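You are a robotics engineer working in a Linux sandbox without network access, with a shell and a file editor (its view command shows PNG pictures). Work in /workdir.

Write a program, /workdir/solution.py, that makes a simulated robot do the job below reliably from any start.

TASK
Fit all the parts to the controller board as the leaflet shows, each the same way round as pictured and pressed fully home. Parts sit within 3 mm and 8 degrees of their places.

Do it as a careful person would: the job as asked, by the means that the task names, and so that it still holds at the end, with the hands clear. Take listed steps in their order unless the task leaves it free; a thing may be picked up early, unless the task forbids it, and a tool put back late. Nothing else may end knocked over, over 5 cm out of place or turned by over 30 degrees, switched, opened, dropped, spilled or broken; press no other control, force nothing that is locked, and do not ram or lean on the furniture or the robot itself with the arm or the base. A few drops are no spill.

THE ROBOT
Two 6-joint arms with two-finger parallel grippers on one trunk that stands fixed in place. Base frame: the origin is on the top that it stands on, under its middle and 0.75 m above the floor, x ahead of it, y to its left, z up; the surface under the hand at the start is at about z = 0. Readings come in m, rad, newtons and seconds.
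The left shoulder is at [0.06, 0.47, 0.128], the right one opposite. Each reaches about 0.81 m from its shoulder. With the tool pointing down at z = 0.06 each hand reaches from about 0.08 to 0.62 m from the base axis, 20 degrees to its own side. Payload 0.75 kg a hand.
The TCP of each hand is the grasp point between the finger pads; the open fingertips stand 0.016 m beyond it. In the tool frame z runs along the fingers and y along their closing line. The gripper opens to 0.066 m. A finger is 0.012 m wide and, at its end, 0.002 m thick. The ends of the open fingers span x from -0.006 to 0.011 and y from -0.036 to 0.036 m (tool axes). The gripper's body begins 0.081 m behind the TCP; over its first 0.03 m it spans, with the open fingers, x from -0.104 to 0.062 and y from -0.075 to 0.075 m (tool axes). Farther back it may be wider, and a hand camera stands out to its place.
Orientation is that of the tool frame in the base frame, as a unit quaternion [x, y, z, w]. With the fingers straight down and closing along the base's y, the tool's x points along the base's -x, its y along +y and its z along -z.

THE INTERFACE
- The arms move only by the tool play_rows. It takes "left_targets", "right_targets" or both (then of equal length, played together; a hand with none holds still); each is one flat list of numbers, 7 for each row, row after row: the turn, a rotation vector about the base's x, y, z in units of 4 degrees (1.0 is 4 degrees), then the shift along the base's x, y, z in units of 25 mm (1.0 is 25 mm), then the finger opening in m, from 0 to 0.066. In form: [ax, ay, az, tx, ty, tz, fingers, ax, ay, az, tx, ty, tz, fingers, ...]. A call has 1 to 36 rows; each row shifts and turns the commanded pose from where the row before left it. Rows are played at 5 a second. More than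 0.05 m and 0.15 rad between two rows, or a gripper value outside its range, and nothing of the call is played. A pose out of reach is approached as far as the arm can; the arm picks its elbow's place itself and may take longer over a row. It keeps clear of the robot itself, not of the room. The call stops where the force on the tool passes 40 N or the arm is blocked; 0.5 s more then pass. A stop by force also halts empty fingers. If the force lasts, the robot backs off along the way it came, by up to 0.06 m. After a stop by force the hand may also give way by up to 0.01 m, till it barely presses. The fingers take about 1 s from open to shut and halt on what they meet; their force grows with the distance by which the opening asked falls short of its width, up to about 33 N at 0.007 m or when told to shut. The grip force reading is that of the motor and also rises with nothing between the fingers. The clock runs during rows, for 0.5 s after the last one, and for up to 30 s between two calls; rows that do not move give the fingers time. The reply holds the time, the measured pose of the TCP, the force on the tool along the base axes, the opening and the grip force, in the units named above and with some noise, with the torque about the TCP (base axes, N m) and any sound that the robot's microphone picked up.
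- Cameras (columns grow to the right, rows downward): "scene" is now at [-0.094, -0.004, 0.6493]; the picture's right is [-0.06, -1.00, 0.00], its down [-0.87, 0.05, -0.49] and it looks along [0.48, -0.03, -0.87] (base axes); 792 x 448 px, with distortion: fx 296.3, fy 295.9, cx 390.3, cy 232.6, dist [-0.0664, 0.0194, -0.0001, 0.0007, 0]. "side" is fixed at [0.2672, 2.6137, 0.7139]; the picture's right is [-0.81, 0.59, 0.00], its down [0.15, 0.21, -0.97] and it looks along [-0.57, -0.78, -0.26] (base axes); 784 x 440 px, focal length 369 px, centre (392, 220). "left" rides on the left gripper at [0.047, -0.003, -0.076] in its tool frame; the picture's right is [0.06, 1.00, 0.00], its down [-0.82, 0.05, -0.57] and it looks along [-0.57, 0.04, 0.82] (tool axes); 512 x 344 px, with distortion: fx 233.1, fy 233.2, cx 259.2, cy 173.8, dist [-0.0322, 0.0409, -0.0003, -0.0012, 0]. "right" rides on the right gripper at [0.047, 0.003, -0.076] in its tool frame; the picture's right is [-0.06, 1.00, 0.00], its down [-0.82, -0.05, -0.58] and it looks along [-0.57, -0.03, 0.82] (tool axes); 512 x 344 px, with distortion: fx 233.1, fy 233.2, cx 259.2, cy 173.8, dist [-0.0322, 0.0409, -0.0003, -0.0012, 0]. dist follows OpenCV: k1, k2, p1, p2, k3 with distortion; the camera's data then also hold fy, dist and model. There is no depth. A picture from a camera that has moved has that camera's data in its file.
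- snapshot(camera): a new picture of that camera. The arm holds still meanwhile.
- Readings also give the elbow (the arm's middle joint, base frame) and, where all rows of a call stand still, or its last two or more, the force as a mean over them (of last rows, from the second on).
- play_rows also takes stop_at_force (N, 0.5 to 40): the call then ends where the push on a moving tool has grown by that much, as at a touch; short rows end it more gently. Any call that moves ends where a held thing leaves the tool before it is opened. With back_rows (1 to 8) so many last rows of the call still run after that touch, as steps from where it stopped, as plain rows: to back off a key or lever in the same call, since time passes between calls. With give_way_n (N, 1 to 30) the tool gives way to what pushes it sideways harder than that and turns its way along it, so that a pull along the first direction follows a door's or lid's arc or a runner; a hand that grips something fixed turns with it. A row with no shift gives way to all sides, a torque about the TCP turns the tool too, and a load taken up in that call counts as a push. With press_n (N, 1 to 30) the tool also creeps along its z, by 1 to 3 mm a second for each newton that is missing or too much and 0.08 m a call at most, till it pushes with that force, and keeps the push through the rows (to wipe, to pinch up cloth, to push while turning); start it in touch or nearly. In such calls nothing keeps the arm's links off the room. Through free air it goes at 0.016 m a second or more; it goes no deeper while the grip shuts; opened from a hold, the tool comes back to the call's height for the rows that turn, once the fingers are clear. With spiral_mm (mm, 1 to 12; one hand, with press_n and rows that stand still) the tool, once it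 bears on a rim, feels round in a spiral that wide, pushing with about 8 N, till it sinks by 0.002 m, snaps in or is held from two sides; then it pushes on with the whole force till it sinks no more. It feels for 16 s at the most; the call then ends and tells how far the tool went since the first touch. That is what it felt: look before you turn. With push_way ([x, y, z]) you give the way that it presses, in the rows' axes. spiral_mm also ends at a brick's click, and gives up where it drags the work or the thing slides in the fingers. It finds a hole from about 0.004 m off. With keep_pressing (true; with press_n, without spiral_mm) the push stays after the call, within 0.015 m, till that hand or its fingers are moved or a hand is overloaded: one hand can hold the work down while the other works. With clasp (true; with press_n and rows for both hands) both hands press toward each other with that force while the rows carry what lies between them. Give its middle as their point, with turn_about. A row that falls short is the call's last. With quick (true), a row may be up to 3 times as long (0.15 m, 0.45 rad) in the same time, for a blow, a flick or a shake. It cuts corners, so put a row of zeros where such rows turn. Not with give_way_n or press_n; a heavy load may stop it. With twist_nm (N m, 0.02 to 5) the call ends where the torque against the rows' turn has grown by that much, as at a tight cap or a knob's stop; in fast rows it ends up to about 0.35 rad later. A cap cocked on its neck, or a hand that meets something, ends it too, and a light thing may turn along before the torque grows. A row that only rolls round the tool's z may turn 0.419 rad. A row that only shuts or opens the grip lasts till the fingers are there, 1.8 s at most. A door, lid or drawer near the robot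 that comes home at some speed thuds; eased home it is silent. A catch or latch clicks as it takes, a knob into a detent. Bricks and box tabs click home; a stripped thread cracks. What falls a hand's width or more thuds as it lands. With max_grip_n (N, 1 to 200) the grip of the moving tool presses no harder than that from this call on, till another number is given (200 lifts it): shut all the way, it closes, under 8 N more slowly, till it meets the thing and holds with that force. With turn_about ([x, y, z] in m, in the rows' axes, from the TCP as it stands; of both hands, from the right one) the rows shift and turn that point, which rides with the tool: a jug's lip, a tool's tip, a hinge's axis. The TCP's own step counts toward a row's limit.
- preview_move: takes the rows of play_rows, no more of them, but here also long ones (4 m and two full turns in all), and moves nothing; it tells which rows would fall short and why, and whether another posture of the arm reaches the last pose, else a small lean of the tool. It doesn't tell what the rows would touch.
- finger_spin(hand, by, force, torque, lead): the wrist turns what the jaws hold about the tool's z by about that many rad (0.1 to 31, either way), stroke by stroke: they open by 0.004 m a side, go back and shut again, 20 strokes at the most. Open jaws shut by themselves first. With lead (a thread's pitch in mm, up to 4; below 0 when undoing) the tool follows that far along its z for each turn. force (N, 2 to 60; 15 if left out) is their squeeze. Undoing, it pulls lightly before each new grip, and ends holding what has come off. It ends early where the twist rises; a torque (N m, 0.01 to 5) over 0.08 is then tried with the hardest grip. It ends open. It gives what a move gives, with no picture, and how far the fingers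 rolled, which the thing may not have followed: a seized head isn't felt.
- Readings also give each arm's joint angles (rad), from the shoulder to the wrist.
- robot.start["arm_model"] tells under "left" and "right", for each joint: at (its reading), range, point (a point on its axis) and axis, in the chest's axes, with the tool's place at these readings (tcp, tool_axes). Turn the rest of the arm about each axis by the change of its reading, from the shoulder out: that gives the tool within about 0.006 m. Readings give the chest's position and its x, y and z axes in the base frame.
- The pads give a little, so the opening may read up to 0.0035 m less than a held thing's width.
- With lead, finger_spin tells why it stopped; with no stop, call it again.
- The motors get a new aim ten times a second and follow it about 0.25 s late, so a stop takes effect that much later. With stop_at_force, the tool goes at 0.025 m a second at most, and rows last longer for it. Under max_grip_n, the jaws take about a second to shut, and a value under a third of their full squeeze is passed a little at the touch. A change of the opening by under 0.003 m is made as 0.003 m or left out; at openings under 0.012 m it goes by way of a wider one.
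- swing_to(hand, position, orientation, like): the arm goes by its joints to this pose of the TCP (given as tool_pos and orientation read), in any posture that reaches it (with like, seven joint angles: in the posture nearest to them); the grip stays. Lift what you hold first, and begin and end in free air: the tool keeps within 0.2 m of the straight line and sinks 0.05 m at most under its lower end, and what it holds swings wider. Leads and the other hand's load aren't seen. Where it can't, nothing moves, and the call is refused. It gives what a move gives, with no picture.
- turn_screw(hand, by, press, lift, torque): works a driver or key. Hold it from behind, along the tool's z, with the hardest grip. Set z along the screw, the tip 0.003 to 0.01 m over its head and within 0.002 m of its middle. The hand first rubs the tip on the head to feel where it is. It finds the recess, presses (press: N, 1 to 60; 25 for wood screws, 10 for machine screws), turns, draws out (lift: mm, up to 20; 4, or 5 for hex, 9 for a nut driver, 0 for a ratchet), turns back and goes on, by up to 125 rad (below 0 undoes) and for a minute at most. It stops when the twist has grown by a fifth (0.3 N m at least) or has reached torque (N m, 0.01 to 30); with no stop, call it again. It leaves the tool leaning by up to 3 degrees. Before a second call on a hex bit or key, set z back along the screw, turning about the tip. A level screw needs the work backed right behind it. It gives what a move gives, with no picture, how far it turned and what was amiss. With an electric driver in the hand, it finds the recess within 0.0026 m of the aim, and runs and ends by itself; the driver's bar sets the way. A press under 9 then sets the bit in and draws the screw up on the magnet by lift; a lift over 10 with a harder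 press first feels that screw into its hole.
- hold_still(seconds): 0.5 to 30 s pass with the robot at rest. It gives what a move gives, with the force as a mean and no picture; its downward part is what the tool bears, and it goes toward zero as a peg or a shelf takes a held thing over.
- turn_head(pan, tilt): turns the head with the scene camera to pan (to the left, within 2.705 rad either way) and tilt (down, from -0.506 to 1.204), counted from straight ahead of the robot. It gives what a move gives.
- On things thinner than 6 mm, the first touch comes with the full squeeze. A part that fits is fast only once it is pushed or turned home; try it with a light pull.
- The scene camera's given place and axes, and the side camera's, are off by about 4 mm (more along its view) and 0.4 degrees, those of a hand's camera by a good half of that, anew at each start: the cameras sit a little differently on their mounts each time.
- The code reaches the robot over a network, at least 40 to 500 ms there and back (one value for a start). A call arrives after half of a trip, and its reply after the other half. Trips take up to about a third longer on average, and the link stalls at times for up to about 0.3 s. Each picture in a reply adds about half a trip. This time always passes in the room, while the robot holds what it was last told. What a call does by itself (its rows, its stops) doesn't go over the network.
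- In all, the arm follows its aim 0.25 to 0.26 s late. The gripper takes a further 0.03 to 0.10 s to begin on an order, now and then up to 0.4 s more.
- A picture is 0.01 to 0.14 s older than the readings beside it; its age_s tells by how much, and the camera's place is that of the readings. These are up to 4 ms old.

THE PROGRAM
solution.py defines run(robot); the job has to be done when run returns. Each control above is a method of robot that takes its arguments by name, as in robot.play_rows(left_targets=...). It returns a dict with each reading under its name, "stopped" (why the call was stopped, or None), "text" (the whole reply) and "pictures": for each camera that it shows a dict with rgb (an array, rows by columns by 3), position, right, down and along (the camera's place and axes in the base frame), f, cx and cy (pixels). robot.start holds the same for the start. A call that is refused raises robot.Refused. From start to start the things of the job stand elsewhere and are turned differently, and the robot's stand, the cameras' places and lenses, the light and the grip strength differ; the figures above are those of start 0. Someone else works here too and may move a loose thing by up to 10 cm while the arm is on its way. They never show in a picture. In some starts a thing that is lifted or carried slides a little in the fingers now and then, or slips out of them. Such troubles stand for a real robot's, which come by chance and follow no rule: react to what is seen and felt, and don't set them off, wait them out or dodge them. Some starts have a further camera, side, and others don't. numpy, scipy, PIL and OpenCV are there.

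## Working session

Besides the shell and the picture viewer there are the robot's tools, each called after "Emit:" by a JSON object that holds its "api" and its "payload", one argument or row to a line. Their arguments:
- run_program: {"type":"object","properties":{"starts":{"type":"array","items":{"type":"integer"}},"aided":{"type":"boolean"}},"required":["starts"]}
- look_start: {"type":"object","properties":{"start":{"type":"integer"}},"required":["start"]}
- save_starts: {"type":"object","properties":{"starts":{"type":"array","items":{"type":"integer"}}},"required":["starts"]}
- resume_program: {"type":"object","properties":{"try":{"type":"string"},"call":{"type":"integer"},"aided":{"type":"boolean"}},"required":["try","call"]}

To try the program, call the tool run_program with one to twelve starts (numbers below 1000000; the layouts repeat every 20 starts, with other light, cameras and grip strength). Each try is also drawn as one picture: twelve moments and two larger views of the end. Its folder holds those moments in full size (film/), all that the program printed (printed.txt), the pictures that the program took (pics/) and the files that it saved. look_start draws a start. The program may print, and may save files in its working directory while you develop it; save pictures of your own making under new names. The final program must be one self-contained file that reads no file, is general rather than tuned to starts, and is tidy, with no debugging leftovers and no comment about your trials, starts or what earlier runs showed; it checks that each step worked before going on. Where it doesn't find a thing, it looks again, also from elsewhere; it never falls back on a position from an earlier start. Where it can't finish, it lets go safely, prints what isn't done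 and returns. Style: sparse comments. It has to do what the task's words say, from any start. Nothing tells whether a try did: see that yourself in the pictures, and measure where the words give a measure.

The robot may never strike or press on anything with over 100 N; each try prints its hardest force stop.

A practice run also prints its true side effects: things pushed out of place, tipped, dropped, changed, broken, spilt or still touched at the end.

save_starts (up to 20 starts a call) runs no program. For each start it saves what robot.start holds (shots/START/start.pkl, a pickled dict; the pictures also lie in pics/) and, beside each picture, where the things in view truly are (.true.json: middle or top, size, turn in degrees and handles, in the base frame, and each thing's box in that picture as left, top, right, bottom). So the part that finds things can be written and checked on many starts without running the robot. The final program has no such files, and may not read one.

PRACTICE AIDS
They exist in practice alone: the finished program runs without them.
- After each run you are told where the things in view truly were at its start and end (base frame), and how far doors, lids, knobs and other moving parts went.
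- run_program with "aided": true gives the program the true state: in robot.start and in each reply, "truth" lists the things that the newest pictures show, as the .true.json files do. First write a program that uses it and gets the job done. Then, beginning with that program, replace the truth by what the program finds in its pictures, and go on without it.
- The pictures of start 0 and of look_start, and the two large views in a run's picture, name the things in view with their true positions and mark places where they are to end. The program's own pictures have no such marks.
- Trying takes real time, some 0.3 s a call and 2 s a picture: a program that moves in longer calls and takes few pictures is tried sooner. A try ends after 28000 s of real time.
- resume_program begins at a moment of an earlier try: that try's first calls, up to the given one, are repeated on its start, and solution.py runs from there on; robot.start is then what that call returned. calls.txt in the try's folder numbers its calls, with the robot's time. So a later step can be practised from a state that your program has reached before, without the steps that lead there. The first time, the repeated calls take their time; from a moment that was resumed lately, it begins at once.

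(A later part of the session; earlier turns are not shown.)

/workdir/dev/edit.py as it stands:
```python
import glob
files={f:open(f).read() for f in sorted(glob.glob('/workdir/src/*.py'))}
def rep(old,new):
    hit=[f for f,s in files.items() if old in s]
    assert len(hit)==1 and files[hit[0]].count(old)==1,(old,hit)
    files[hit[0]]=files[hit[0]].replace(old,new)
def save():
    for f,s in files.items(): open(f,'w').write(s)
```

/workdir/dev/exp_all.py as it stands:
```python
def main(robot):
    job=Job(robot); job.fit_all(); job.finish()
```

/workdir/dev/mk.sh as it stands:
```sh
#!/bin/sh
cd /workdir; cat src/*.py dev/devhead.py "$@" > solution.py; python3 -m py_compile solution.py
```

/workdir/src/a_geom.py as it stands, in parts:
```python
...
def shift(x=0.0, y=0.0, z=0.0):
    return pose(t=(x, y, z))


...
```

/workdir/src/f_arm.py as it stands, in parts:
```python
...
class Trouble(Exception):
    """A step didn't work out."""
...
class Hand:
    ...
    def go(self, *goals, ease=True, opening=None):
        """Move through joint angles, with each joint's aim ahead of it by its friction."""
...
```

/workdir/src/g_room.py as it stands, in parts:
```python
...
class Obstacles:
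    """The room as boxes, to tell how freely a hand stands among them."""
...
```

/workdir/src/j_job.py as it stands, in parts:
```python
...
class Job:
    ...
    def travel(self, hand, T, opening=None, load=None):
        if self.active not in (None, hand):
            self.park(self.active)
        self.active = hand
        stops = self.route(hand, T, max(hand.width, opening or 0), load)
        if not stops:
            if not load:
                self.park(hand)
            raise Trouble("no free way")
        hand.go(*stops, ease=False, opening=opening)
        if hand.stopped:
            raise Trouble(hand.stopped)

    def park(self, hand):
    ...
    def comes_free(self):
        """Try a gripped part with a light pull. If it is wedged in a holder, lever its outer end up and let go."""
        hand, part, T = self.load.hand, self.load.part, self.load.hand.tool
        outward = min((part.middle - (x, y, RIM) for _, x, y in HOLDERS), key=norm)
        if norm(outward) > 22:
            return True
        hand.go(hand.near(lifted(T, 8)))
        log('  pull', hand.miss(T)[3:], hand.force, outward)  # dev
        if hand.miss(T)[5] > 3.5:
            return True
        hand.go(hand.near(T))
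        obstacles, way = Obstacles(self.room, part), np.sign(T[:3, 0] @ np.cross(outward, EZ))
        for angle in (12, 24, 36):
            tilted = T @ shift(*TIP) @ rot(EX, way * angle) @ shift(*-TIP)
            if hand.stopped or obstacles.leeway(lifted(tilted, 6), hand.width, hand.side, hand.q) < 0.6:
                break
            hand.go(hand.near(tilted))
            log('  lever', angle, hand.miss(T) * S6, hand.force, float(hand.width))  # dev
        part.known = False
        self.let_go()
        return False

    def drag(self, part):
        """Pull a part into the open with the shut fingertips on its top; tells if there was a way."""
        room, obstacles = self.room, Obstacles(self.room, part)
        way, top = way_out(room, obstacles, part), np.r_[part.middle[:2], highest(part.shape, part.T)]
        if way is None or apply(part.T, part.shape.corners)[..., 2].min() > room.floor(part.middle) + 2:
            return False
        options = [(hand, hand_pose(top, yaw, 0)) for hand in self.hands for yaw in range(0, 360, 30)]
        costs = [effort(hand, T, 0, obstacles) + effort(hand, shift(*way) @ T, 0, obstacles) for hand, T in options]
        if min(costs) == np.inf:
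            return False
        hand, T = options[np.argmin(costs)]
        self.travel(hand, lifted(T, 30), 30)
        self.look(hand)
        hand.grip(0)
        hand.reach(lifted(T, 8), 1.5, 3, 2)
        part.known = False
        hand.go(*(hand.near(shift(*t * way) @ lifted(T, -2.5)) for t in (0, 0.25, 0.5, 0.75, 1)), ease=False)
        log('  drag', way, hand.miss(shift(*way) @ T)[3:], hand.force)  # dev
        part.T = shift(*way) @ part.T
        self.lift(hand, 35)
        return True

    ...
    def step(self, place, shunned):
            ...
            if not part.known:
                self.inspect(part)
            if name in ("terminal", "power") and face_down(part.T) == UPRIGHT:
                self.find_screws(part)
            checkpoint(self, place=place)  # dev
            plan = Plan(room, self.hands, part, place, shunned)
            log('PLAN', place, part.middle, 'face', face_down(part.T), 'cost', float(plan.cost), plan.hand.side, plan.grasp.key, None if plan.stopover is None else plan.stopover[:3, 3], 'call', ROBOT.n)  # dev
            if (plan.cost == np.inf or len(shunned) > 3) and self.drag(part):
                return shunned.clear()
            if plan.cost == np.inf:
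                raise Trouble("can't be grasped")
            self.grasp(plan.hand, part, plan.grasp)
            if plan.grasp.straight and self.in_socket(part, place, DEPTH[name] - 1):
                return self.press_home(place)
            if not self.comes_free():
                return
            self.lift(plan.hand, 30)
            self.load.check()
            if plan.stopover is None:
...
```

View /workdir/v/a.png

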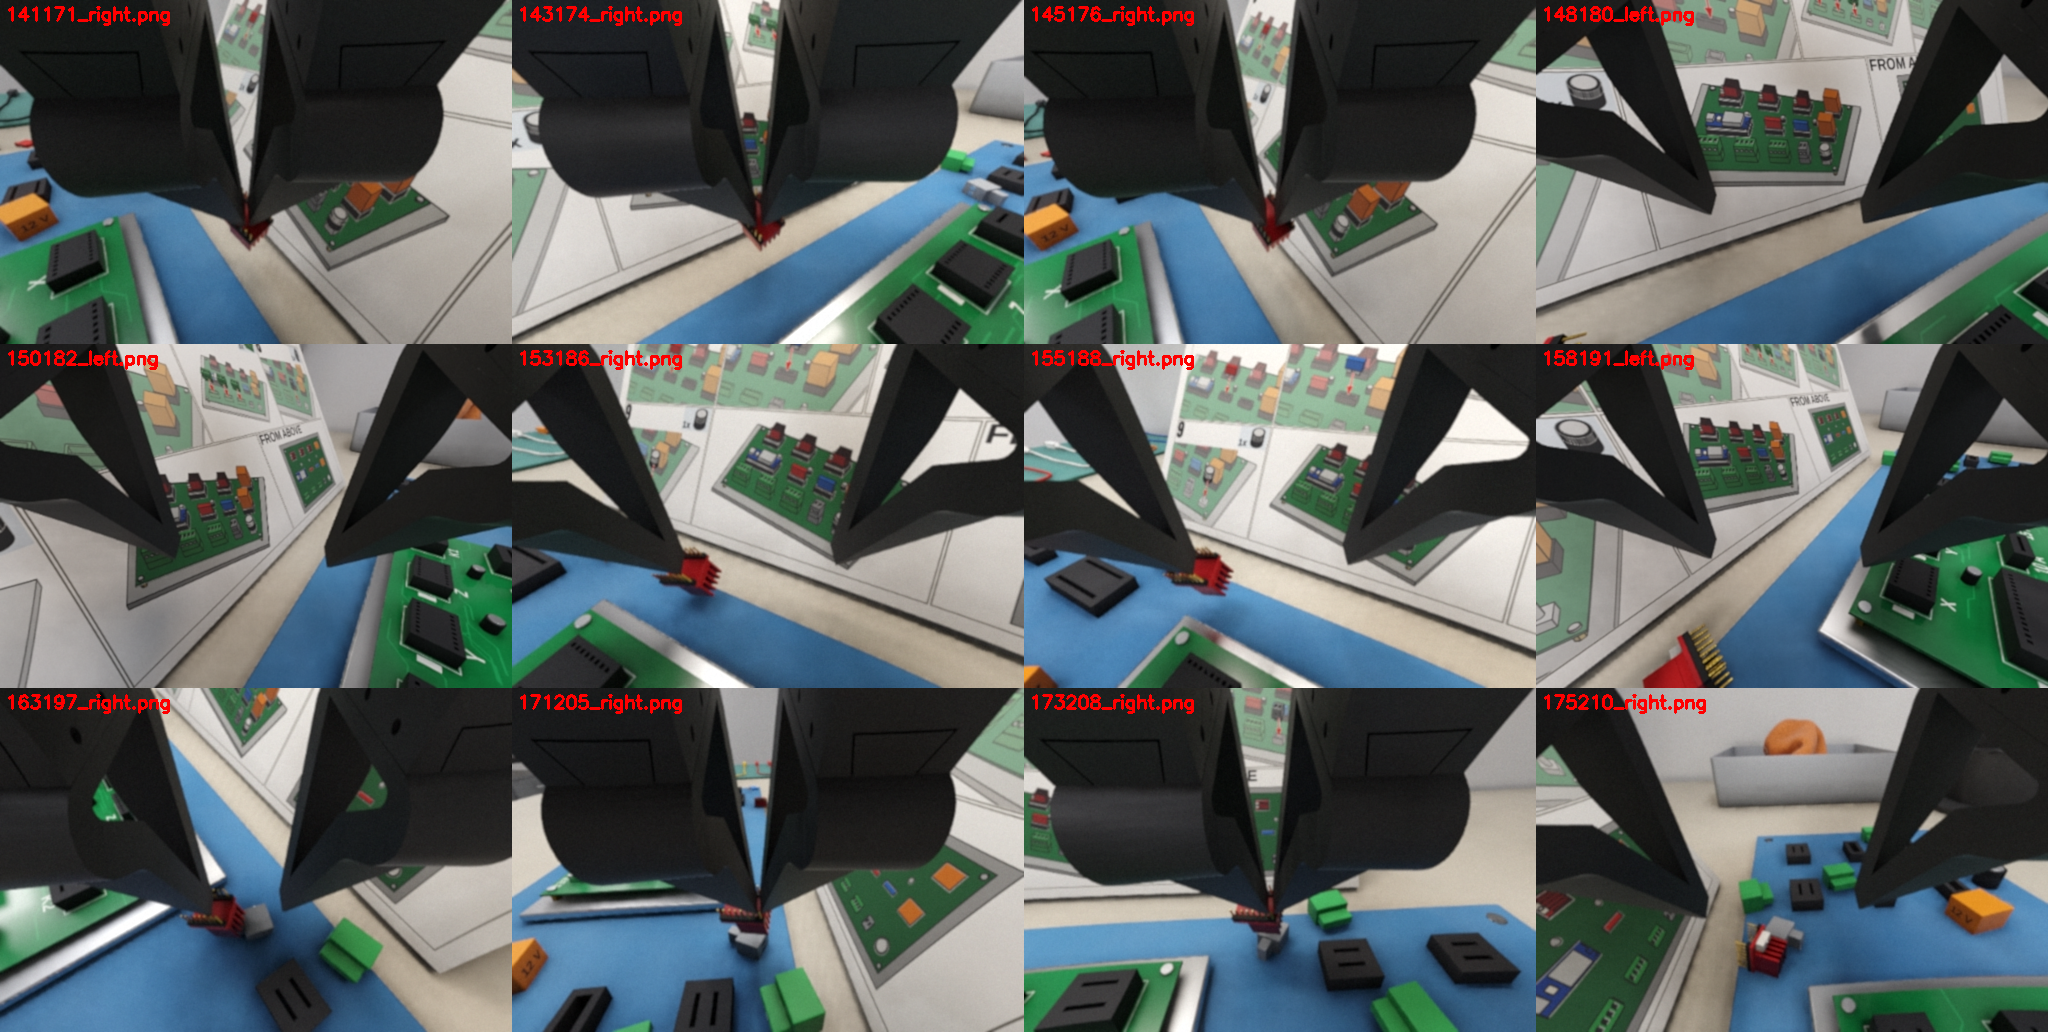

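```bash
cd /workdir/dev; python3 - <<'E'
from edit import *
rep('''        room, obstacles = self.room, Obstacles(self.room, part)
        way, top = way_out''','''        if part.name in ("processor", "driver"):  # fingertips can wedge among their pins
            return False
        room, obstacles = self.room, Obstacles(self.room, part)
        way, top = way_out''')
rep('''        part.known = False
        hand.go(*(hand.near''','''        if hand.stopped:
            raise Trouble(hand.stopped)
        hand.go(*(hand.near''')
rep('''        part.T = shift(*way) @ part.T
''','''        part.T, part.known = shift(*0.7 * way) @ part.T, False
''')
rep('''                return shunned.clear()
''','''                shunned.clear()
                return
''')
save()
E
cd ..; sh dev/mk.sh dev/exp_all.py; cp -r src dev/src_043
```

```text
(no output)
```

Emit:
{"api": "run_program", "payload": {
  "starts": [100,302,706,807,72,73,74,75,76,77,78,79],
  "aided": true
}}

```text
start 100: the program ran to its end; ended at 1865 s after 777 calls; force stops 0; side effects: none; picture: runs/043_start100/film.png
truly, at the start (base frame, m): processor module middle [0.275, 0.251, 0.008], turned 58.0 degrees; driver module middle [0.391, -0.205, 0.014], turned -174.0 degrees; driver module middle [0.364, 0.236, 0.012], turned 78.0 degrees; driver module middle [0.45, 0.159, 0.012], turned 78.0 degrees; plug-in relay middle [0.331, -0.193, 0.014], turned -53.0 degrees; plug-in relay middle [0.399, -0.328, 0.014], turned -55.0 degrees; blade fuse middle [0.312, 0.172, 0.008], turned -61.0 degrees; blade fuse middle [0.316, 0.076, 0.008], turned -145.0 degrees; terminal plug middle [0.343, -0.39, 0.007], turned -67.0 degrees; terminal plug middle [0.398, -0.374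, 0.007], turned -156.0 degrees; terminal plug middle [0.316, -0.267, 0.013], turned -36.0 degrees; power plug middle [0.391, -0.268, 0.012], turned -21.0 degrees; speed knob middle [0.225, -0.216, 0.014], turned 58.0 degrees; controller board middle [0.325, -0.07, 0.023], turned -90.0 degrees; controller kit board middle [0.325, -0.07, 0.008], turned -90.0 degrees; controller leaflet middle [0.579, -0.153, 0.133], turned -99.0 degrees
truly, at the end (base frame, m): processor module middle [0.324, -0.015, 0.033], turned -90.0 degrees; driver module middle [0.367, -0.05, 0.036], turned -90.0 degrees; driver module middle [0.367, -0.092, 0.036], turned -90.0 degrees; driver module middle [0.367, -0.008, 0.036], turned -90.0 degrees; plug-in relay middle [0.367, -0.136, 0.04], turned -89.0 degrees; plug-in relay middle [0.324, -0.136, 0.04], turned -90.0 degrees; blade fuse middle [0.324, -0.065, 0.034], turned -90.0 degrees; blade fuse middle [0.324, -0.101, 0.034], turned -90.0 degrees; terminal plug middle [0.282, -0.08, 0.035], turned -90.0 degrees; terminal plug middle [0.282, -0.042, 0.035], turned -90.0 degrees; terminal plug middle [0.282, -0.004, 0.035], turned -90.0 degrees; power plug middle [0.282, -0.112, 0.035], turned -90.0 degrees; speed knob middle [0.282, -0.142, 0.037], turned 59.0 degrees; test lead middle [0.204, 0.437, 0.009]; test lead middle [0.288, 0.437, 0.009]; test lead middle [0.372, 0.438, 0.009]
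processor at (-55, 0): fitted
driver at (-62, 43.1): fitted
driver at (-20, 43.1): fitted
driver at (22, 43.1): fitted
relay at (66, 43.1): fitted
relay at (66, 0): fitted
red fuse at (-5, 0): fitted
blue fuse at (30, 0): fitted
terminal at (-66, -42.1): fitted
terminal at (-28, -42.1): fitted
terminal at (10, -42.1): fitted
power at (42, -42.1): fitted
knob at (72.1, -42.1): fitted

start 302: the program ran to its end; ended at 1777 s after 796 calls; force stops 0; side effects: none; picture: runs/043_start302/film.png
truly, at the start (base frame, m): processor module middle [0.346, 0.26, 0.008], turned 118.0 degrees; driver module middle [0.426, 0.07, 0.014], turned 163.0 degrees; driver module middle [0.276, 0.255, 0.008], turned 42.0 degrees; driver module middle [0.453, -0.049, 0.012], turned 96.0 degrees; plug-in relay middle [0.335, 0.068, 0.014], turned 24.0 degrees; plug-in relay middle [0.279, -0.212, 0.014], turned 103.0 degrees; blade fuse middle [0.31, 0.238, 0.002], turned -52.0 degrees; blade fuse middle [0.405, 0.206, 0.008], turned 108.0 degrees; terminal plug middle [0.302, -0.331, 0.013], turned 1.0 degrees; terminal plug middle [0.423, -0.239, 0.013], turned 104.0 degrees; terminal plug middle [0.364, -0.242, 0.013], turned 9.0 degrees; power plug middle [0.39, -0.201, 0.012], turned 163.0 degrees; speed knob middle [0.244, -0.248, 0.014], turned 104.0 degrees; controller board middle [0.325, -0.07, 0.023], turned -90.0 degrees; controller kit board middle [0.325, -0.07, 0.008], turned -90.0 degrees; controller leaflet middle [0.556, -0.064, 0.133], turned -91.0 degrees
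truly, at the end (base frame, m): processor module middle [0.324, -0.015, 0.033], turned -90.0 degrees; driver module middle [0.367, -0.05, 0.036], turned -90.0 degrees; driver module middle [0.367, -0.092, 0.036], turned -90.0 degrees; driver module middle [0.367, -0.008, 0.036], turned -90.0 degrees; plug-in relay middle [0.324, -0.136, 0.04], turned -90.0 degrees; plug-in relay middle [0.367, -0.136, 0.04], turned -90.0 degrees; blade fuse middle [0.324, -0.065, 0.034], turned -90.0 degrees; blade fuse middle [0.324, -0.101, 0.034], turned -89.0 degrees; terminal plug middle [0.282, -0.08, 0.035], turned -90.0 degrees; terminal plug middle [0.282, -0.042, 0.035], turned -90.0 degrees; terminal plug middle [0.282, -0.004, 0.035], turned -90.0 degrees; power plug middle [0.282, -0.113, 0.035], turned -90.0 degrees; speed knob middle [0.282, -0.142, 0.037], turned 107.0 degrees; test lead middle [0.204, 0.437, 0.009]; test lead middle [0.288, 0.437, 0.009]; test lead middle [0.372, 0.438, 0.009]
processor at (-55, 0): fitted
driver at (-62, 43.1): fitted
driver at (-20, 43.1): fitted
driver at (22, 43.1): fitted
relay at (66, 43.1): fitted
relay at (66, 0): fitted
red fuse at (-5, 0): fitted
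blue fuse at (30, 0): fitted
terminal at (-66, -42.1): fitted
terminal at (-28, -42.1): fitted
terminal at (10, -42.1): fitted
power: has shifted in the fingers
power at (42, -42.1): fitted
knob at (72.1, -42.1): fitted

start 706: the program ran to its end; ended at 1727 s after 761 calls; force stops 0; side effects: none; picture: runs/043_start706/film.png
truly, at the start (base frame, m): processor module middle [0.425, 0.172, 0.014], turned -140.0 degrees; driver module middle [0.302, 0.116, 0.014], turned 112.0 degrees; driver module middle [0.396, 0.241, 0.008], turned 75.0 degrees; driver module middle [0.283, 0.228, 0.01], turned 22.0 degrees; plug-in relay middle [0.275, -0.347, 0.014], turned -40.0 degrees; plug-in relay middle [0.321, -0.355, 0.014], turned 107.0 degrees; blade fuse middle [0.416, 0.09, 0.008], turned 107.0 degrees; blade fuse middle [0.361, 0.106, 0.008], turned 95.0 degrees; terminal plug middle [0.38, -0.333, 0.013], turned 0.0 degrees; terminal plug middle [0.394, -0.373, 0.008], turned -25.0 degrees; terminal plug middle [0.416, -0.231, 0.013], turned -156.0 degrees; power plug middle [0.414, -0.305, 0.012], turned 126.0 degrees; speed knob middle [0.224, -0.013, 0.014], turned -178.0 degrees; controller board middle [0.325, -0.07, 0.023], turned -90.0 degrees; controller kit board middle [0.325, -0.07, 0.008], turned -90.0 degrees; controller leaflet middle [0.561, -0.137, 0.133], turned -93.0 degrees
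truly, at the end (base frame, m): processor module middle [0.324, -0.015, 0.033], turned -90.0 degrees; driver module middle [0.367, -0.008, 0.037], turned -90.0 degrees; driver module middle [0.367, -0.092, 0.036], turned -90.0 degrees; driver module middle [0.367, -0.05, 0.036], turned -90.0 degrees; plug-in relay middle [0.324, -0.136, 0.04], turned -90.0 degrees; plug-in relay middle [0.367, -0.136, 0.04], turned -89.0 degrees; blade fuse middle [0.324, -0.065, 0.034], turned -90.0 degrees; blade fuse middle [0.324, -0.1, 0.034], turned -89.0 degrees; terminal plug middle [0.282, -0.042, 0.035], turned -89.0 degrees; terminal plug middle [0.282, -0.08, 0.035], turned -89.0 degrees; terminal plug middle [0.282, -0.004, 0.035], turned -89.0 degrees; power plug middle [0.282, -0.112, 0.035], turned -88.0 degrees; speed knob middle [0.282, -0.142, 0.037], turned -180.0 degrees; test lead middle [0.204, 0.437, 0.009]; test lead middle [0.288, 0.437, 0.009]; test lead middle [0.372, 0.437, 0.009]
processor at (-55, 0): fitted
driver: isn't where it was
driver: has gone
driver at (-62, 43.1): fitted
driver at (-20, 43.1): fitted
driver at (22, 43.1): fitted
relay at (66, 43.1): fitted
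relay at (66, 0): fitted
red fuse at (-5, 0): fitted
blue fuse at (30, 0): fitted
terminal at (-66, -42.1): fitted
terminal at (-28, -42.1): fitted
terminal at (10, -42.1): fitted
power at (42, -42.1): fitted
knob at (72.1, -42.1): fitted

start 807: the program ran to its end; ended at 2290 s after 873 calls; force stops 0; side effects: none; picture: runs/043_start807/film.png
truly, at the start (base frame, m): processor module middle [0.295, 0.253, 0.008], turned -120.0 degrees; driver module middle [0.251, 0.243, 0.012], turned -51.0 degrees; driver module middle [0.301, -0.212, 0.014], turned 121.0 degrees; driver module middle [0.276, 0.129, 0.014], turned -170.0 degrees; plug-in relay middle [0.419, -0.353, 0.014], turned 101.0 degrees; plug-in relay middle [0.31, -0.34, 0.014], turned -70.0 degrees; blade fuse middle [0.423, 0.029, 0.008], turned 168.0 degrees; blade fuse middle [0.383, 0.136, 0.008], turned 151.0 degrees; terminal plug middle [0.419, -0.113, 0.013], turned 28.0 degrees; terminal plug middle [0.409, -0.256, 0.013], turned 70.0 degrees; terminal plug middle [0.281, -0.386, 0.007], turned -63.0 degrees; power plug middle [0.414, -0.195, 0.012], turned 75.0 degrees; controller board middle [0.325, -0.07, 0.023], turned -90.0 degrees; controller kit board middle [0.325, -0.07, 0.008], turned -90.0 degrees; controller leaflet middle [0.612, -0.095, 0.133], turned -87.0 degrees; test lead middle [0.288, 0.437, 0.009]
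truly, at the end (base frame, m): processor module middle [0.324, -0.015, 0.033], turned -90.0 degrees; plug-in relay middle [0.324, -0.136, 0.04], turned -89.0 degrees; blade fuse middle [0.324, -0.101, 0.034], turned -89.0 degrees; terminal plug middle [0.282, -0.08, 0.035], turned -90.0 degrees; power plug middle [0.282, -0.112, 0.035], turned -89.0 degrees; speed knob middle [0.282, -0.142, 0.037], turned 161.0 degrees; test lead middle [0.204, 0.437, 0.009]; test lead middle [0.288, 0.437, 0.009]; test lead middle [0.372, 0.438, 0.009]; test lead middle [0.456, 0.438, 0.009]; lead board middle [0.456, 0.468, 0.003], turned 0.0 degrees; controller board middle [0.325, -0.07, 0.023], turned -90.0 degrees; controller kit board middle [0.325, -0.07, 0.008], turned -90.0 degrees; shirt tub middle [0.355, -0.605, 0.04], turned -180.0 degrees; orange t-shirt middle [0.365, -0.614, 0.039], its own corners (two of the hem, then the upper outer ends) [[0.37, -0.533, 0.006], [0.388, -0.609, 0.005], [0.267, -0.63, 0.005], [0.438, -0.553, 0.007]], the middle of its top edge [0.313, -0.706, 0.006], 17% lying open; test lead middle [0.54, 0.437, 0.009]
truly, parts that move: brown mailer left inner wall turns from 90 (shut) to 0 (open) degrees: 0 at the start, 0 to 0 on the way, 0 at the end
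processor at (-55, 0): fitted
driver: won't go in
driver at (-62, 43.1): fitted
driver at (-20, 43.1): fitted
driver at (22, 43.1): fitted
relay at (66, 43.1): fitted
relay at (66, 0): fitted
red fuse at (-5, 0): fitted
blue fuse at (30, 0): fitted
terminal at (-66, -42.1): fitted
terminal at (-28, -42.1): fitted
terminal at (10, -42.1): fitted
power at (42, -42.1): fitted
knob at (72.1, -42.1): fitted

start 72: the program ran to its end; ended at 1767 s after 732 calls; force stops 1, the hardest at 40 N; side effects: none; picture: runs/043_start72/film.png
truly, at the start (base frame, m): processor module middle [0.387, 0.2, 0.018], turned -90.0 degrees; driver module middle [0.315, 0.388, 0.012], turned 179.0 degrees; driver module middle [0.37, 0.305, 0.014], turned -133.0 degrees; driver module middle [0.354, 0.222, 0.014], turned 81.0 degrees; plug-in relay middle [0.424, 0.022, 0.014], turned -111.0 degrees; plug-in relay middle [0.27, -0.239, 0.014], turned 124.0 degrees; blade fuse middle [0.401, 0.362, 0.002], turned 88.0 degrees; blade fuse middle [0.42, 0.157, 0.008], turned 148.0 degrees; terminal plug middle [0.283, 0.16, 0.013], turned -30.0 degrees; terminal plug middle [0.326, -0.251, 0.013], turned 163.0 degrees; terminal plug middle [0.322, -0.295, 0.007], turned -120.0 degrees; power plug middle [0.269, -0.183, 0.012], turned -100.0 degrees; speed knob middle [0.207, 0.007, 0.008], turned -145.0 degrees; controller board middle [0.325, 0.03, 0.023], turned -90.0 degrees; controller kit board middle [0.325, 0.03, 0.008], turned -90.0 degrees; controller leaflet middle [0.577, 0.105, 0.133], turned -95.0 degrees
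truly, at the end (base frame, m): processor module middle [0.324, 0.085, 0.033], turned -90.0 degrees; driver module middle [0.367, 0.008, 0.036], turned -90.0 degrees; driver module middle [0.367, 0.05, 0.036], turned -90.0 degrees; driver module middle [0.367, 0.092, 0.036], turned -90.0 degrees; plug-in relay middle [0.367, -0.036, 0.04], turned -89.0 degrees; plug-in relay middle [0.324, -0.036, 0.04], turned -89.0 degrees; blade fuse middle [0.324, 0.035, 0.034], turned -89.0 degrees; blade fuse middle [0.324, -0.001, 0.034], turned -89.0 degrees; terminal plug middle [0.282, 0.096, 0.035], turned -91.0 degrees; terminal plug middle [0.282, 0.058, 0.035], turned -90.0 degrees; terminal plug middle [0.282, 0.02, 0.035], turned -90.0 degrees; power plug middle [0.282, -0.012, 0.035], turned -90.0 degrees; speed knob middle [0.282, -0.042, 0.037], turned -152.0 degrees; test lead middle [0.204, 0.537, 0.009]; orange t-shirt middle [0.365, -0.514, 0.039], its own corners (two of the hem, then the upper outer ends) [[0.37, -0.433, 0.006], [0.388, -0.509, 0.005], [0.267, -0.53, 0.005], [0.438, -0.453, 0.007]], the middle of its top edge [0.312, -0.606, 0.006], 17% lying open; shirt tub middle [0.355, -0.505, 0.04], turned 180.0 degrees
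processor at (-55, 0): fitted
driver at (-62, 43.1): fitted
driver at (-20, 43.1): fitted
driver at (22, 43.1): fitted
relay at (66, 43.1): fitted
relay at (66, 0): fitted
red fuse at (-5, 0): fitted
blue fuse at (30, 0): fitted
terminal at (-66, -42.1): fitted
terminal at (-28, -42.1): fitted
terminal at (10, -42.1): fitted
power at (42, -42.1): fitted
knob at (72.1, -42.1): fitted

start 73: the program ran to its end; ended at 1745 s after 770 calls; force stops 0; side effects: none; picture: runs/043_start73/film.png
truly, at the start (base frame, m): processor module middle [0.424, 0.136, 0.014], turned -69.0 degrees; driver module middle [0.419, 0.075, 0.014], turned -61.0 degrees; driver module middle [0.346, 0.106, 0.014], turned -146.0 degrees; driver module middle [0.266, 0.293, 0.012], turned -109.0 degrees; plug-in relay middle [0.39, -0.276, 0.014], turned 92.0 degrees; plug-in relay middle [0.427, -0.116, 0.014], turned -47.0 degrees; blade fuse middle [0.303, 0.225, 0.008], turned -142.0 degrees; blade fuse middle [0.424, 0.263, 0.008], turned 131.0 degrees; terminal plug middle [0.273, -0.345, 0.007], turned 113.0 degrees; terminal plug middle [0.351, -0.181, 0.013], turned 5.0 degrees; terminal plug middle [0.417, -0.343, 0.007], turned 53.0 degrees; power plug middle [0.334, -0.351, 0.006], turned 57.0 degrees; controller board middle [0.325, -0.02, 0.023], turned -90.0 degrees; controller kit board middle [0.325, -0.02, 0.008], turned -90.0 degrees; controller leaflet middle [0.57, 0.106, 0.133], turned -93.0 degrees; test lead middle [0.288, 0.487, 0.009]
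truly, at the end (base frame, m): processor module middle [0.323, 0.035, 0.033], turned -89.0 degrees; driver module middle [0.366, 0.042, 0.036], turned -90.0 degrees; driver module middle [0.366, 0.0, 0.036], turned -90.0 degrees; blade fuse middle [0.323, -0.016, 0.034], turned -91.0 degrees; terminal plug middle [0.281, 0.008, 0.035], turned -89.0 degrees; terminal plug middle [0.281, 0.046, 0.035], turned -90.0 degrees; speed knob middle [0.281, -0.092, 0.037], turned -7.0 degrees; test lead middle [0.204, 0.487, 0.009]; test lead middle [0.288, 0.487, 0.009]; test lead middle [0.372, 0.488, 0.009]; shirt tub middle [0.355, -0.555, 0.04], turned -180.0 degrees; orange t-shirt middle [0.365, -0.564, 0.039], its own corners (two of the hem, then the upper outer ends) [[0.37, -0.483, 0.006], [0.388, -0.559, 0.005], [0.267, -0.58, 0.005], [0.438, -0.503, 0.007]], the middle of its top edge [0.313, -0.656, 0.006], 17% lying open; test lead middle [0.456, 0.488, 0.009]; lead board middle [0.456, 0.518, 0.003], turned 0.0 degrees; controller board middle [0.324, -0.02, 0.023], turned -90.0 degrees; controller kit board middle [0.324, -0.02, 0.008], turned -90.0 degrees
truly, parts that move: brown mailer front wall turns from 90 (shut) to 0 (open) degrees: 0 at the start, 0 to 0 on the way, 0 at the end; brown mailer left inner wall turns from 90 (shut) to 0 (open) degrees: 0 at the start, 0 to 0 on the way, 0 at the end
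processor at (-55, 0): fitted
driver at (-62, 43.1): fitted
driver at (-20, 43.1): fitted
driver at (22, 43.1): fitted
relay at (66, 43.1): fitted
relay at (66, 0): fitted
red fuse at (-5, 0): fitted
blue fuse at (30, 0): fitted
terminal at (-66, -42.1): fitted
terminal at (-28, -42.1): fitted
terminal at (10, -42.1): fitted
power at (42, -42.1): fitted
knob at (72.1, -42.1): fitted

start 74: the program ran to its end; ended at 1726 s after 764 calls; force stops 0; side effects: none; picture: runs/043_start74/film.png
truly, at the start (base frame, m): processor module middle [0.284, 0.353, 0.008], turned 2.0 degrees; driver module middle [0.418, 0.208, 0.014], turned 153.0 degrees; driver module middle [0.375, 0.311, 0.014], turned 36.0 degrees; driver module middle [0.31, 0.255, 0.014], turned -63.0 degrees; plug-in relay middle [0.345, -0.231, 0.014], turned 116.0 degrees; plug-in relay middle [0.423, -0.122, 0.014], turned 3.0 degrees; blade fuse middle [0.292, 0.231, 0.008], turned 84.0 degrees; blade fuse middle [0.379, 0.347, 0.002], turned -6.0 degrees; terminal plug middle [0.414, -0.174, 0.013], turned -169.0 degrees; terminal plug middle [0.301, -0.274, 0.008], turned 34.0 degrees; terminal plug middle [0.369, -0.284, 0.007], turned -37.0 degrees; power plug middle [0.302, -0.102, 0.012], turned 165.0 degrees; speed knob middle [0.248, -0.159, 0.014], turned 118.0 degrees; controller board middle [0.325, 0.03, 0.023], turned -90.0 degrees; controller kit board middle [0.325, 0.03, 0.008], turned -90.0 degrees; controller leaflet middle [0.571, -0.019, 0.133], turned -90.0 degrees
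truly, at the end (base frame, m): driver module middle [0.366, 0.008, 0.036], turned -90.0 degrees; driver module middle [0.367, 0.05, 0.036], turned -91.0 degrees; blade fuse middle [0.323, 0.035, 0.034], turned -90.0 degrees; blade fuse middle [0.323, 0.0, 0.034], turned -90.0 degrees; terminal plug middle [0.282, 0.097, 0.035], turned -90.0 degrees; terminal plug middle [0.281, 0.021, 0.035], turned -90.0 degrees; terminal plug middle [0.282, 0.059, 0.035], turned -91.0 degrees; test lead middle [0.204, 0.537, 0.009]; orange t-shirt middle [0.365, -0.514, 0.039], its own corners (two of the hem, then the upper outer ends) [[0.37, -0.433, 0.006], [0.388, -0.509, 0.005], [0.267, -0.53, 0.005], [0.438, -0.453, 0.007]], the middle of its top edge [0.313, -0.606, 0.006], 17% lying open; shirt tub middle [0.355, -0.505, 0.04], turned -180.0 degrees; test lead middle [0.288, 0.537, 0.009]; test lead middle [0.372, 0.538, 0.009]; test lead middle [0.456, 0.538, 0.009]; controller board middle [0.324, 0.03, 0.023], turned -90.0 degrees; controller kit board middle [0.325, 0.03, 0.008], turned -90.0 degrees; lead board middle [0.456, 0.568, 0.003], turned 0.0 degrees
truly, parts that move: brown mailer front wall turns from 90 (shut) to 0 (open) degrees: 0 at the start, 0 to 0 on the way, 0 at the end; brown mailer left front ear turns from 90 (shut) to 0 (open) degrees: -0 at the start, -0 to -0 on the way, -0 at the end
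processor at (-55, 0): fitted
driver at (-62, 43.1): fitted
driver at (-20, 43.1): fitted
driver at (22, 43.1): fitted
relay at (66, 43.1): fitted
relay at (66, 0): fitted
red fuse at (-5, 0): fitted
blue fuse at (30, 0): fitted
terminal at (-66, -42.1): fitted
terminal at (-28, -42.1): fitted
terminal at (10, -42.1): fitted
power at (42, -42.1): fitted
knob at (72.1, -42.1): fitted

start 75: the program ran to its end; ended at 1980 s after 796 calls; force stops 0; side effects: none; picture: runs/043_start75/film.png
truly, at the start (base frame, m): processor module middle [0.331, 0.202, 0.014], turned 2.0 degrees; driver module middle [0.277, 0.11, 0.023], turned 92.0 degrees; driver module middle [0.404, 0.157, 0.014], turned -37.0 degrees; driver module middle [0.378, 0.251, 0.008], turned -154.0 degrees; plug-in relay middle [0.323, -0.394, 0.008], turned 32.0 degrees; plug-in relay middle [0.338, -0.203, 0.014], turned -96.0 degrees; blade fuse middle [0.382, 0.056, 0.008], turned 163.0 degrees; blade fuse middle [0.3, 0.051, 0.008], turned 147.0 degrees; terminal plug middle [0.409, -0.239, 0.013], turned 177.0 degrees; terminal plug middle [0.274, -0.4, 0.007], turned 65.0 degrees; terminal plug middle [0.418, -0.314, 0.013], turned 14.0 degrees; power plug middle [0.37, -0.367, 0.006], turned -167.0 degrees; speed knob middle [0.2, -0.058, 0.008], turned 95.0 degrees; controller board middle [0.325, -0.07, 0.023], turned -90.0 degrees; controller kit board middle [0.325, -0.07, 0.008], turned -90.0 degrees; controller leaflet middle [0.595, 0.048, 0.133], turned -90.0 degrees
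truly, at the end (base frame, m): processor module middle [0.325, -0.012, 0.032], turned -90.0 degrees; driver module middle [0.368, -0.006, 0.036], turned -90.0 degrees; driver module middle [0.368, -0.048, 0.036], turned -91.0 degrees; driver module middle [0.368, -0.09, 0.036], turned -90.0 degrees; plug-in relay middle [0.324, -0.134, 0.04], turned -90.0 degrees; plug-in relay middle [0.367, -0.134, 0.04], turned -91.0 degrees; blade fuse middle [0.325, -0.063, 0.034], turned -90.0 degrees; blade fuse middle [0.325, -0.098, 0.034], turned -90.0 degrees; terminal plug middle [0.283, -0.002, 0.035], turned -90.0 degrees; terminal plug middle [0.283, -0.078, 0.035], turned -90.0 degrees; terminal plug middle [0.283, -0.04, 0.035], turned -90.0 degrees; power plug middle [0.282, -0.11, 0.035], turned -90.0 degrees; speed knob middle [0.282, -0.139, 0.037], turned -161.0 degrees; test lead middle [0.204, 0.437, 0.009]; test lead middle [0.288, 0.437, 0.009]; test lead middle [0.372, 0.438, 0.009]
processor at (-55, 0): fitted
driver at (-62, 43.1): fitted
driver at (-20, 43.1): fitted
driver: doesn't latch
driver at (22, 43.1): fitted
relay at (66, 43.1): fitted
relay at (66, 0): fitted
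red fuse at (-5, 0): fitted
blue fuse at (30, 0): fitted
terminal at (-66, -42.1): fitted
terminal at (-28, -42.1): fitted
terminal at (10, -42.1): fitted
power: isn't where it was
power at (42, -42.1): fitted
knob at (72.1, -42.1): fitted

start 76: the program ran to its end; ended at 1747 s after 782 calls; force stops 1, the hardest at 40 N; side effects: none; picture: runs/043_start76/film.png
truly, at the start (base frame, m): driver module middle [0.332, 0.188, 0.014], turned 169.0 degrees; driver module middle [0.382, 0.293, 0.012], turned -75.0 degrees; driver module middle [0.417, -0.013, 0.014], turned -114.0 degrees; plug-in relay middle [0.388, -0.294, 0.014], turned -18.0 degrees; blade fuse middle [0.421, 0.12, 0.008], turned -122.0 degrees; blade fuse middle [0.417, 0.201, 0.008], turned 47.0 degrees; terminal plug middle [0.314, -0.212, 0.013], turned 150.0 degrees; terminal plug middle [0.273, -0.325, 0.007], turned 143.0 degrees; terminal plug middle [0.348, -0.159, 0.013], turned 154.0 degrees; power plug middle [0.316, -0.281, 0.012], turned 64.0 degrees; controller board middle [0.325, -0.02, 0.023], turned -90.0 degrees; controller kit board middle [0.325, -0.02, 0.008], turned -90.0 degrees; controller leaflet middle [0.587, -0.042, 0.133], turned -100.0 degrees; orange t-shirt middle [0.365, -0.564, 0.039], its own corners (two of the hem, then the upper outer ends) [[0.37, -0.483, 0.006], [0.388, -0.559, 0.005], [0.267, -0.58, 0.005], [0.438, -0.503, 0.007]], the middle of its top edge [0.313, -0.656, 0.006], 17% lying open; shirt tub middle [0.355, -0.555, 0.04], turned -180.0 degrees; test lead middle [0.288, 0.487, 0.009]
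truly, at the end (base frame, m): processor module middle [0.323, 0.035, 0.033], turned -90.0 degrees; driver module middle [0.367, 0.0, 0.036], turned -90.0 degrees; driver module middle [0.367, 0.042, 0.036], turned -90.0 degrees; plug-in relay middle [0.324, -0.087, 0.04], turned -90.0 degrees; blade fuse middle [0.324, -0.016, 0.034], turned -90.0 degrees; terminal plug middle [0.282, 0.008, 0.035], turned -90.0 degrees; terminal plug middle [0.282, 0.046, 0.035], turned -90.0 degrees; speed knob middle [0.282, -0.092, 0.037], turned 122.0 degrees; test lead middle [0.204, 0.487, 0.009]; test lead middle [0.288, 0.487, 0.009]; test lead middle [0.372, 0.488, 0.009]; shirt tub middle [0.355, -0.555, 0.04], turned -180.0 degrees; orange t-shirt middle [0.365, -0.564, 0.039], its own corners (two of the hem, then the upper outer ends) [[0.37, -0.483, 0.006], [0.388, -0.559, 0.005], [0.267, -0.58, 0.005], [0.438, -0.503, 0.007]], the middle of its top edge [0.313, -0.656, 0.006], 17% lying open; test lead middle [0.456, 0.488, 0.009]; lead board middle [0.456, 0.518, 0.003], turned 0.0 degrees; controller board middle [0.325, -0.02, 0.023], turned -90.0 degrees
processor at (-55, 0): fitted
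driver at (-62, 43.1): fitted
driver at (-20, 43.1): fitted
driver at (22, 43.1): fitted
relay at (66, 43.1): fitted
relay at (66, 0): fitted
red fuse: was missed by the fingers
red fuse at (-5, 0): fitted
blue fuse at (30, 0): fitted
terminal at (-66, -42.1): fitted
terminal at (-28, -42.1): fitted
terminal at (10, -42.1): fitted
power at (42, -42.1): fitted
knob at (72.1, -42.1): fitted

start 77: the program ran to its end; ended at 2088 s after 839 calls; force stops 0; side effects: none; picture: runs/043_start77/film.png
truly, at the start (base frame, m): processor module middle [0.367, 0.255, 0.016], turned 75.0 degrees; driver module middle [0.302, 0.315, 0.014], turned -13.0 degrees; driver module middle [0.359, 0.347, 0.01], turned -147.0 degrees; driver module middle [0.399, 0.378, 0.012], turned -174.0 degrees; plug-in relay middle [0.316, -0.297, 0.008], turned 45.0 degrees; blade fuse middle [0.333, 0.17, 0.008], turned 6.0 degrees; blade fuse middle [0.412, 0.083, 0.008], turned 88.0 degrees; terminal plug middle [0.295, -0.12, 0.013], turned 33.0 degrees; terminal plug middle [0.289, -0.228, 0.013], turned 45.0 degrees; power plug middle [0.366, -0.27, 0.006], turned -164.0 degrees; controller board middle [0.325, 0.03, 0.023], turned -90.0 degrees; controller kit board middle [0.325, 0.03, 0.008], turned -90.0 degrees; controller leaflet middle [0.556, 0.107, 0.133], turned -90.0 degrees; test lead middle [0.288, 0.537, 0.009]; test lead middle [0.372, 0.537, 0.009]; test lead middle [0.456, 0.537, 0.009]
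truly, at the end (base frame, m): power plug middle [0.281, -0.013, 0.035], turned -90.0 degrees; speed knob middle [0.281, -0.043, 0.037], turned -17.0 degrees; test lead middle [0.204, 0.537, 0.009]; test lead middle [0.288, 0.537, 0.009]; orange t-shirt middle [0.365, -0.514, 0.039], its own corners (two of the hem, then the upper outer ends) [[0.37, -0.433, 0.006], [0.388, -0.509, 0.005], [0.267, -0.53, 0.005], [0.438, -0.453, 0.007]], the middle of its top edge [0.312, -0.606, 0.006], 17% lying open; shirt tub middle [0.355, -0.505, 0.04], turned 180.0 degrees; test lead middle [0.372, 0.537, 0.009]; test lead middle [0.456, 0.537, 0.009]; controller board middle [0.325, 0.029, 0.023], turned -90.0 degrees; controller kit board middle [0.325, 0.03, 0.008], turned -90.0 degrees; lead board middle [0.456, 0.568, 0.003], turned 0.0 degrees; banana plug middle [0.435, 0.659, 0.012], turned 0.0 degrees; test lead middle [0.54, 0.537, 0.009]; controller leaflet middle [0.556, 0.107, 0.133], turned -90.0 degrees; banana plug middle [0.477, 0.659, 0.012], turned 0.0 degrees
processor at (-55, 0): fitted
driver at (-62, 43.1): fitted
driver at (-20, 43.1): fitted
driver at (22, 43.1): fitted
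relay at (66, 43.1): fitted
relay at (66, 0): fitted
red fuse at (-5, 0): fitted
blue fuse at (30, 0): fitted
terminal at (-66, -42.1): fitted
terminal at (-28, -42.1): fitted
terminal at (10, -42.1): fitted
power at (42, -42.1): fitted
knob: has shifted in the fingers
knob at (72.1, -42.1): fitted

start 78: the program ran to its end; ended at 1897 s after 728 calls; force stops 0; side effects: none; picture: runs/043_start78/film.png
truly, at the start (base frame, m): processor module middle [0.379, 0.294, 0.014], turned 174.0 degrees; driver module middle [0.333, 0.2, 0.022], turned -90.0 degrees; driver module middle [0.406, 0.38, 0.012], turned -148.0 degrees; driver module middle [0.32, 0.235, 0.014], turned -10.0 degrees; plug-in relay middle [0.353, -0.097, 0.014], turned 140.0 degrees; plug-in relay middle [0.412, -0.179, 0.014], turned -43.0 degrees; blade fuse middle [0.348, 0.161, 0.008], turned 138.0 degrees; blade fuse middle [0.417, 0.177, 0.008], turned 42.0 degrees; terminal plug middle [0.415, 0.018, 0.013], turned 93.0 degrees; terminal plug middle [0.397, -0.256, 0.013], turned -163.0 degrees; terminal plug middle [0.308, -0.247, 0.013], turned -77.0 degrees; power plug middle [0.295, -0.294, 0.006], turned 2.0 degrees; controller board middle [0.325, 0.03, 0.023], turned -90.0 degrees; controller kit board middle [0.325, 0.03, 0.008], turned -90.0 degrees; controller leaflet middle [0.581, 0.087, 0.133], turned -86.0 degrees; turntable kit board middle [0.365, 0.03, -0.207], turned -90.0 degrees
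truly, at the end (base frame, m): driver module middle [0.367, 0.01, 0.036], turned -89.0 degrees; driver module middle [0.366, 0.052, 0.036], turned -89.0 degrees; plug-in relay middle [0.324, -0.035, 0.04], turned -90.0 degrees; blade fuse middle [0.323, 0.036, 0.034], turned -89.0 degrees; blade fuse middle [0.324, 0.001, 0.034], turned -89.0 degrees; terminal plug middle [0.282, 0.021, 0.035], turned -90.0 degrees; terminal plug middle [0.281, 0.059, 0.035], turned -90.0 degrees; terminal plug middle [0.281, 0.097, 0.035], turned -89.0 degrees; test lead middle [0.204, 0.537, 0.009]; orange t-shirt middle [0.365, -0.514, 0.039], its own corners (two of the hem, then the upper outer ends) [[0.37, -0.433, 0.006], [0.388, -0.509, 0.005], [0.267, -0.53, 0.005], [0.438, -0.453, 0.007]], the middle of its top edge [0.313, -0.606, 0.006], 17% lying open; shirt tub middle [0.355, -0.505, 0.04], turned -180.0 degrees; test lead middle [0.288, 0.537, 0.009]; test lead middle [0.372, 0.538, 0.009]; test lead middle [0.456, 0.538, 0.009]; controller board middle [0.325, 0.031, 0.023], turned -90.0 degrees; controller kit board middle [0.325, 0.03, 0.008], turned -90.0 degrees
truly, parts that move: brown mailer left inner wall turns from 90 (shut) to 0 (open) degrees: 0 at the start, 0 to 0 on the way, 0 at the end
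processor at (-55, 0): fitted
driver at (-62, 43.1): fitted
driver: isn't where it was
driver: has gone
driver at (-20, 43.1): fitted
driver at (22, 43.1): fitted
relay at (66, 43.1): fitted
relay at (66, 0): fitted
red fuse at (-5, 0): fitted
blue fuse at (30, 0): fitted
terminal: isn't where it was
terminal at (-66, -42.1): fitted
terminal at (-28, -42.1): fitted
terminal: isn't where it was
terminal at (10, -42.1): fitted
power at (42, -42.1): fitted
knob at (72.1, -42.1): fitted

start 79: the program ran to its end; ended at 1746 s after 785 calls; force stops 0; side effects: none; picture: runs/043_start79/film.png
truly, at the start (base frame, m): processor module middle [0.39, 0.245, 0.008], turned 136.0 degrees; driver module middle [0.319, 0.139, 0.014], turned -55.0 degrees; driver module middle [0.358, 0.142, 0.014], turned 64.0 degrees; driver module middle [0.415, 0.14, 0.014], turned 51.0 degrees; plug-in relay middle [0.424, 0.019, 0.014], turned -100.0 degrees; plug-in relay middle [0.398, -0.355, 0.014], turned -4.0 degrees; blade fuse middle [0.296, 0.26, 0.002], turned 172.0 degrees; blade fuse middle [0.424, 0.089, 0.008], turned -176.0 degrees; terminal plug middle [0.287, -0.383, 0.007], turned -155.0 degrees; terminal plug middle [0.372, -0.209, 0.013], turned 92.0 degrees; terminal plug middle [0.36, -0.342, 0.013], turned -32.0 degrees; power plug middle [0.388, -0.401, 0.006], turned -177.0 degrees; controller board middle [0.325, -0.07, 0.023], turned -90.0 degrees; controller kit board middle [0.325, -0.07, 0.008], turned -90.0 degrees; controller leaflet middle [0.586, -0.168, 0.133], turned -94.0 degrees; test lead middle [0.288, 0.437, 0.009]
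truly, at the end (base frame, m): plug-in relay middle [0.324, -0.136, 0.04], turned -91.0 degrees; terminal plug middle [0.282, -0.08, 0.035], turned -91.0 degrees; terminal plug middle [0.282, -0.042, 0.035], turned -90.0 degrees; power plug middle [0.282, -0.112, 0.035], turned -90.0 degrees; speed knob middle [0.282, -0.142, 0.037], turned 17.0 degrees; test lead middle [0.204, 0.437, 0.009]; test lead middle [0.288, 0.437, 0.009]; test lead middle [0.372, 0.438, 0.009]; test lead middle [0.456, 0.438, 0.009]; lead board middle [0.456, 0.468, 0.003], turned 0.0 degrees; controller board middle [0.325, -0.07, 0.023], turned -90.0 degrees; controller kit board middle [0.325, -0.07, 0.008], turned -90.0 degrees; shirt tub middle [0.355, -0.605, 0.04], turned -180.0 degrees; orange t-shirt middle [0.365, -0.614, 0.039], its own corners (two of the hem, then the upper outer ends) [[0.37, -0.533, 0.006], [0.388, -0.609, 0.005], [0.267, -0.63, 0.005], [0.438, -0.553, 0.007]], the middle of its top edge [0.313, -0.706, 0.006], 17% lying open; pancake stepper middle [0.29, 0.236, -0.191], turned -90.0 degrees; controller leaflet middle [0.586, -0.168, 0.133], turned -94.0 degrees
truly, parts that move: brown mailer left inner wall turns from 90 (shut) to 0 (open) degrees: 0 at the start, 0 to 0 on the way, 0 at the end
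processor at (-55, 0): fitted
driver at (-62, 43.1): fitted
driver at (-20, 43.1): fitted
driver at (22, 43.1): fitted
relay at (66, 43.1): fitted
relay at (66, 0): fitted
red fuse at (-5, 0): fitted
blue fuse at (30, 0): fitted
terminal at (-66, -42.1): fitted
terminal at (-28, -42.1): fitted
terminal at (10, -42.1): fitted
power at (42, -42.1): fitted
knob at (72.1, -42.1): fitted
```

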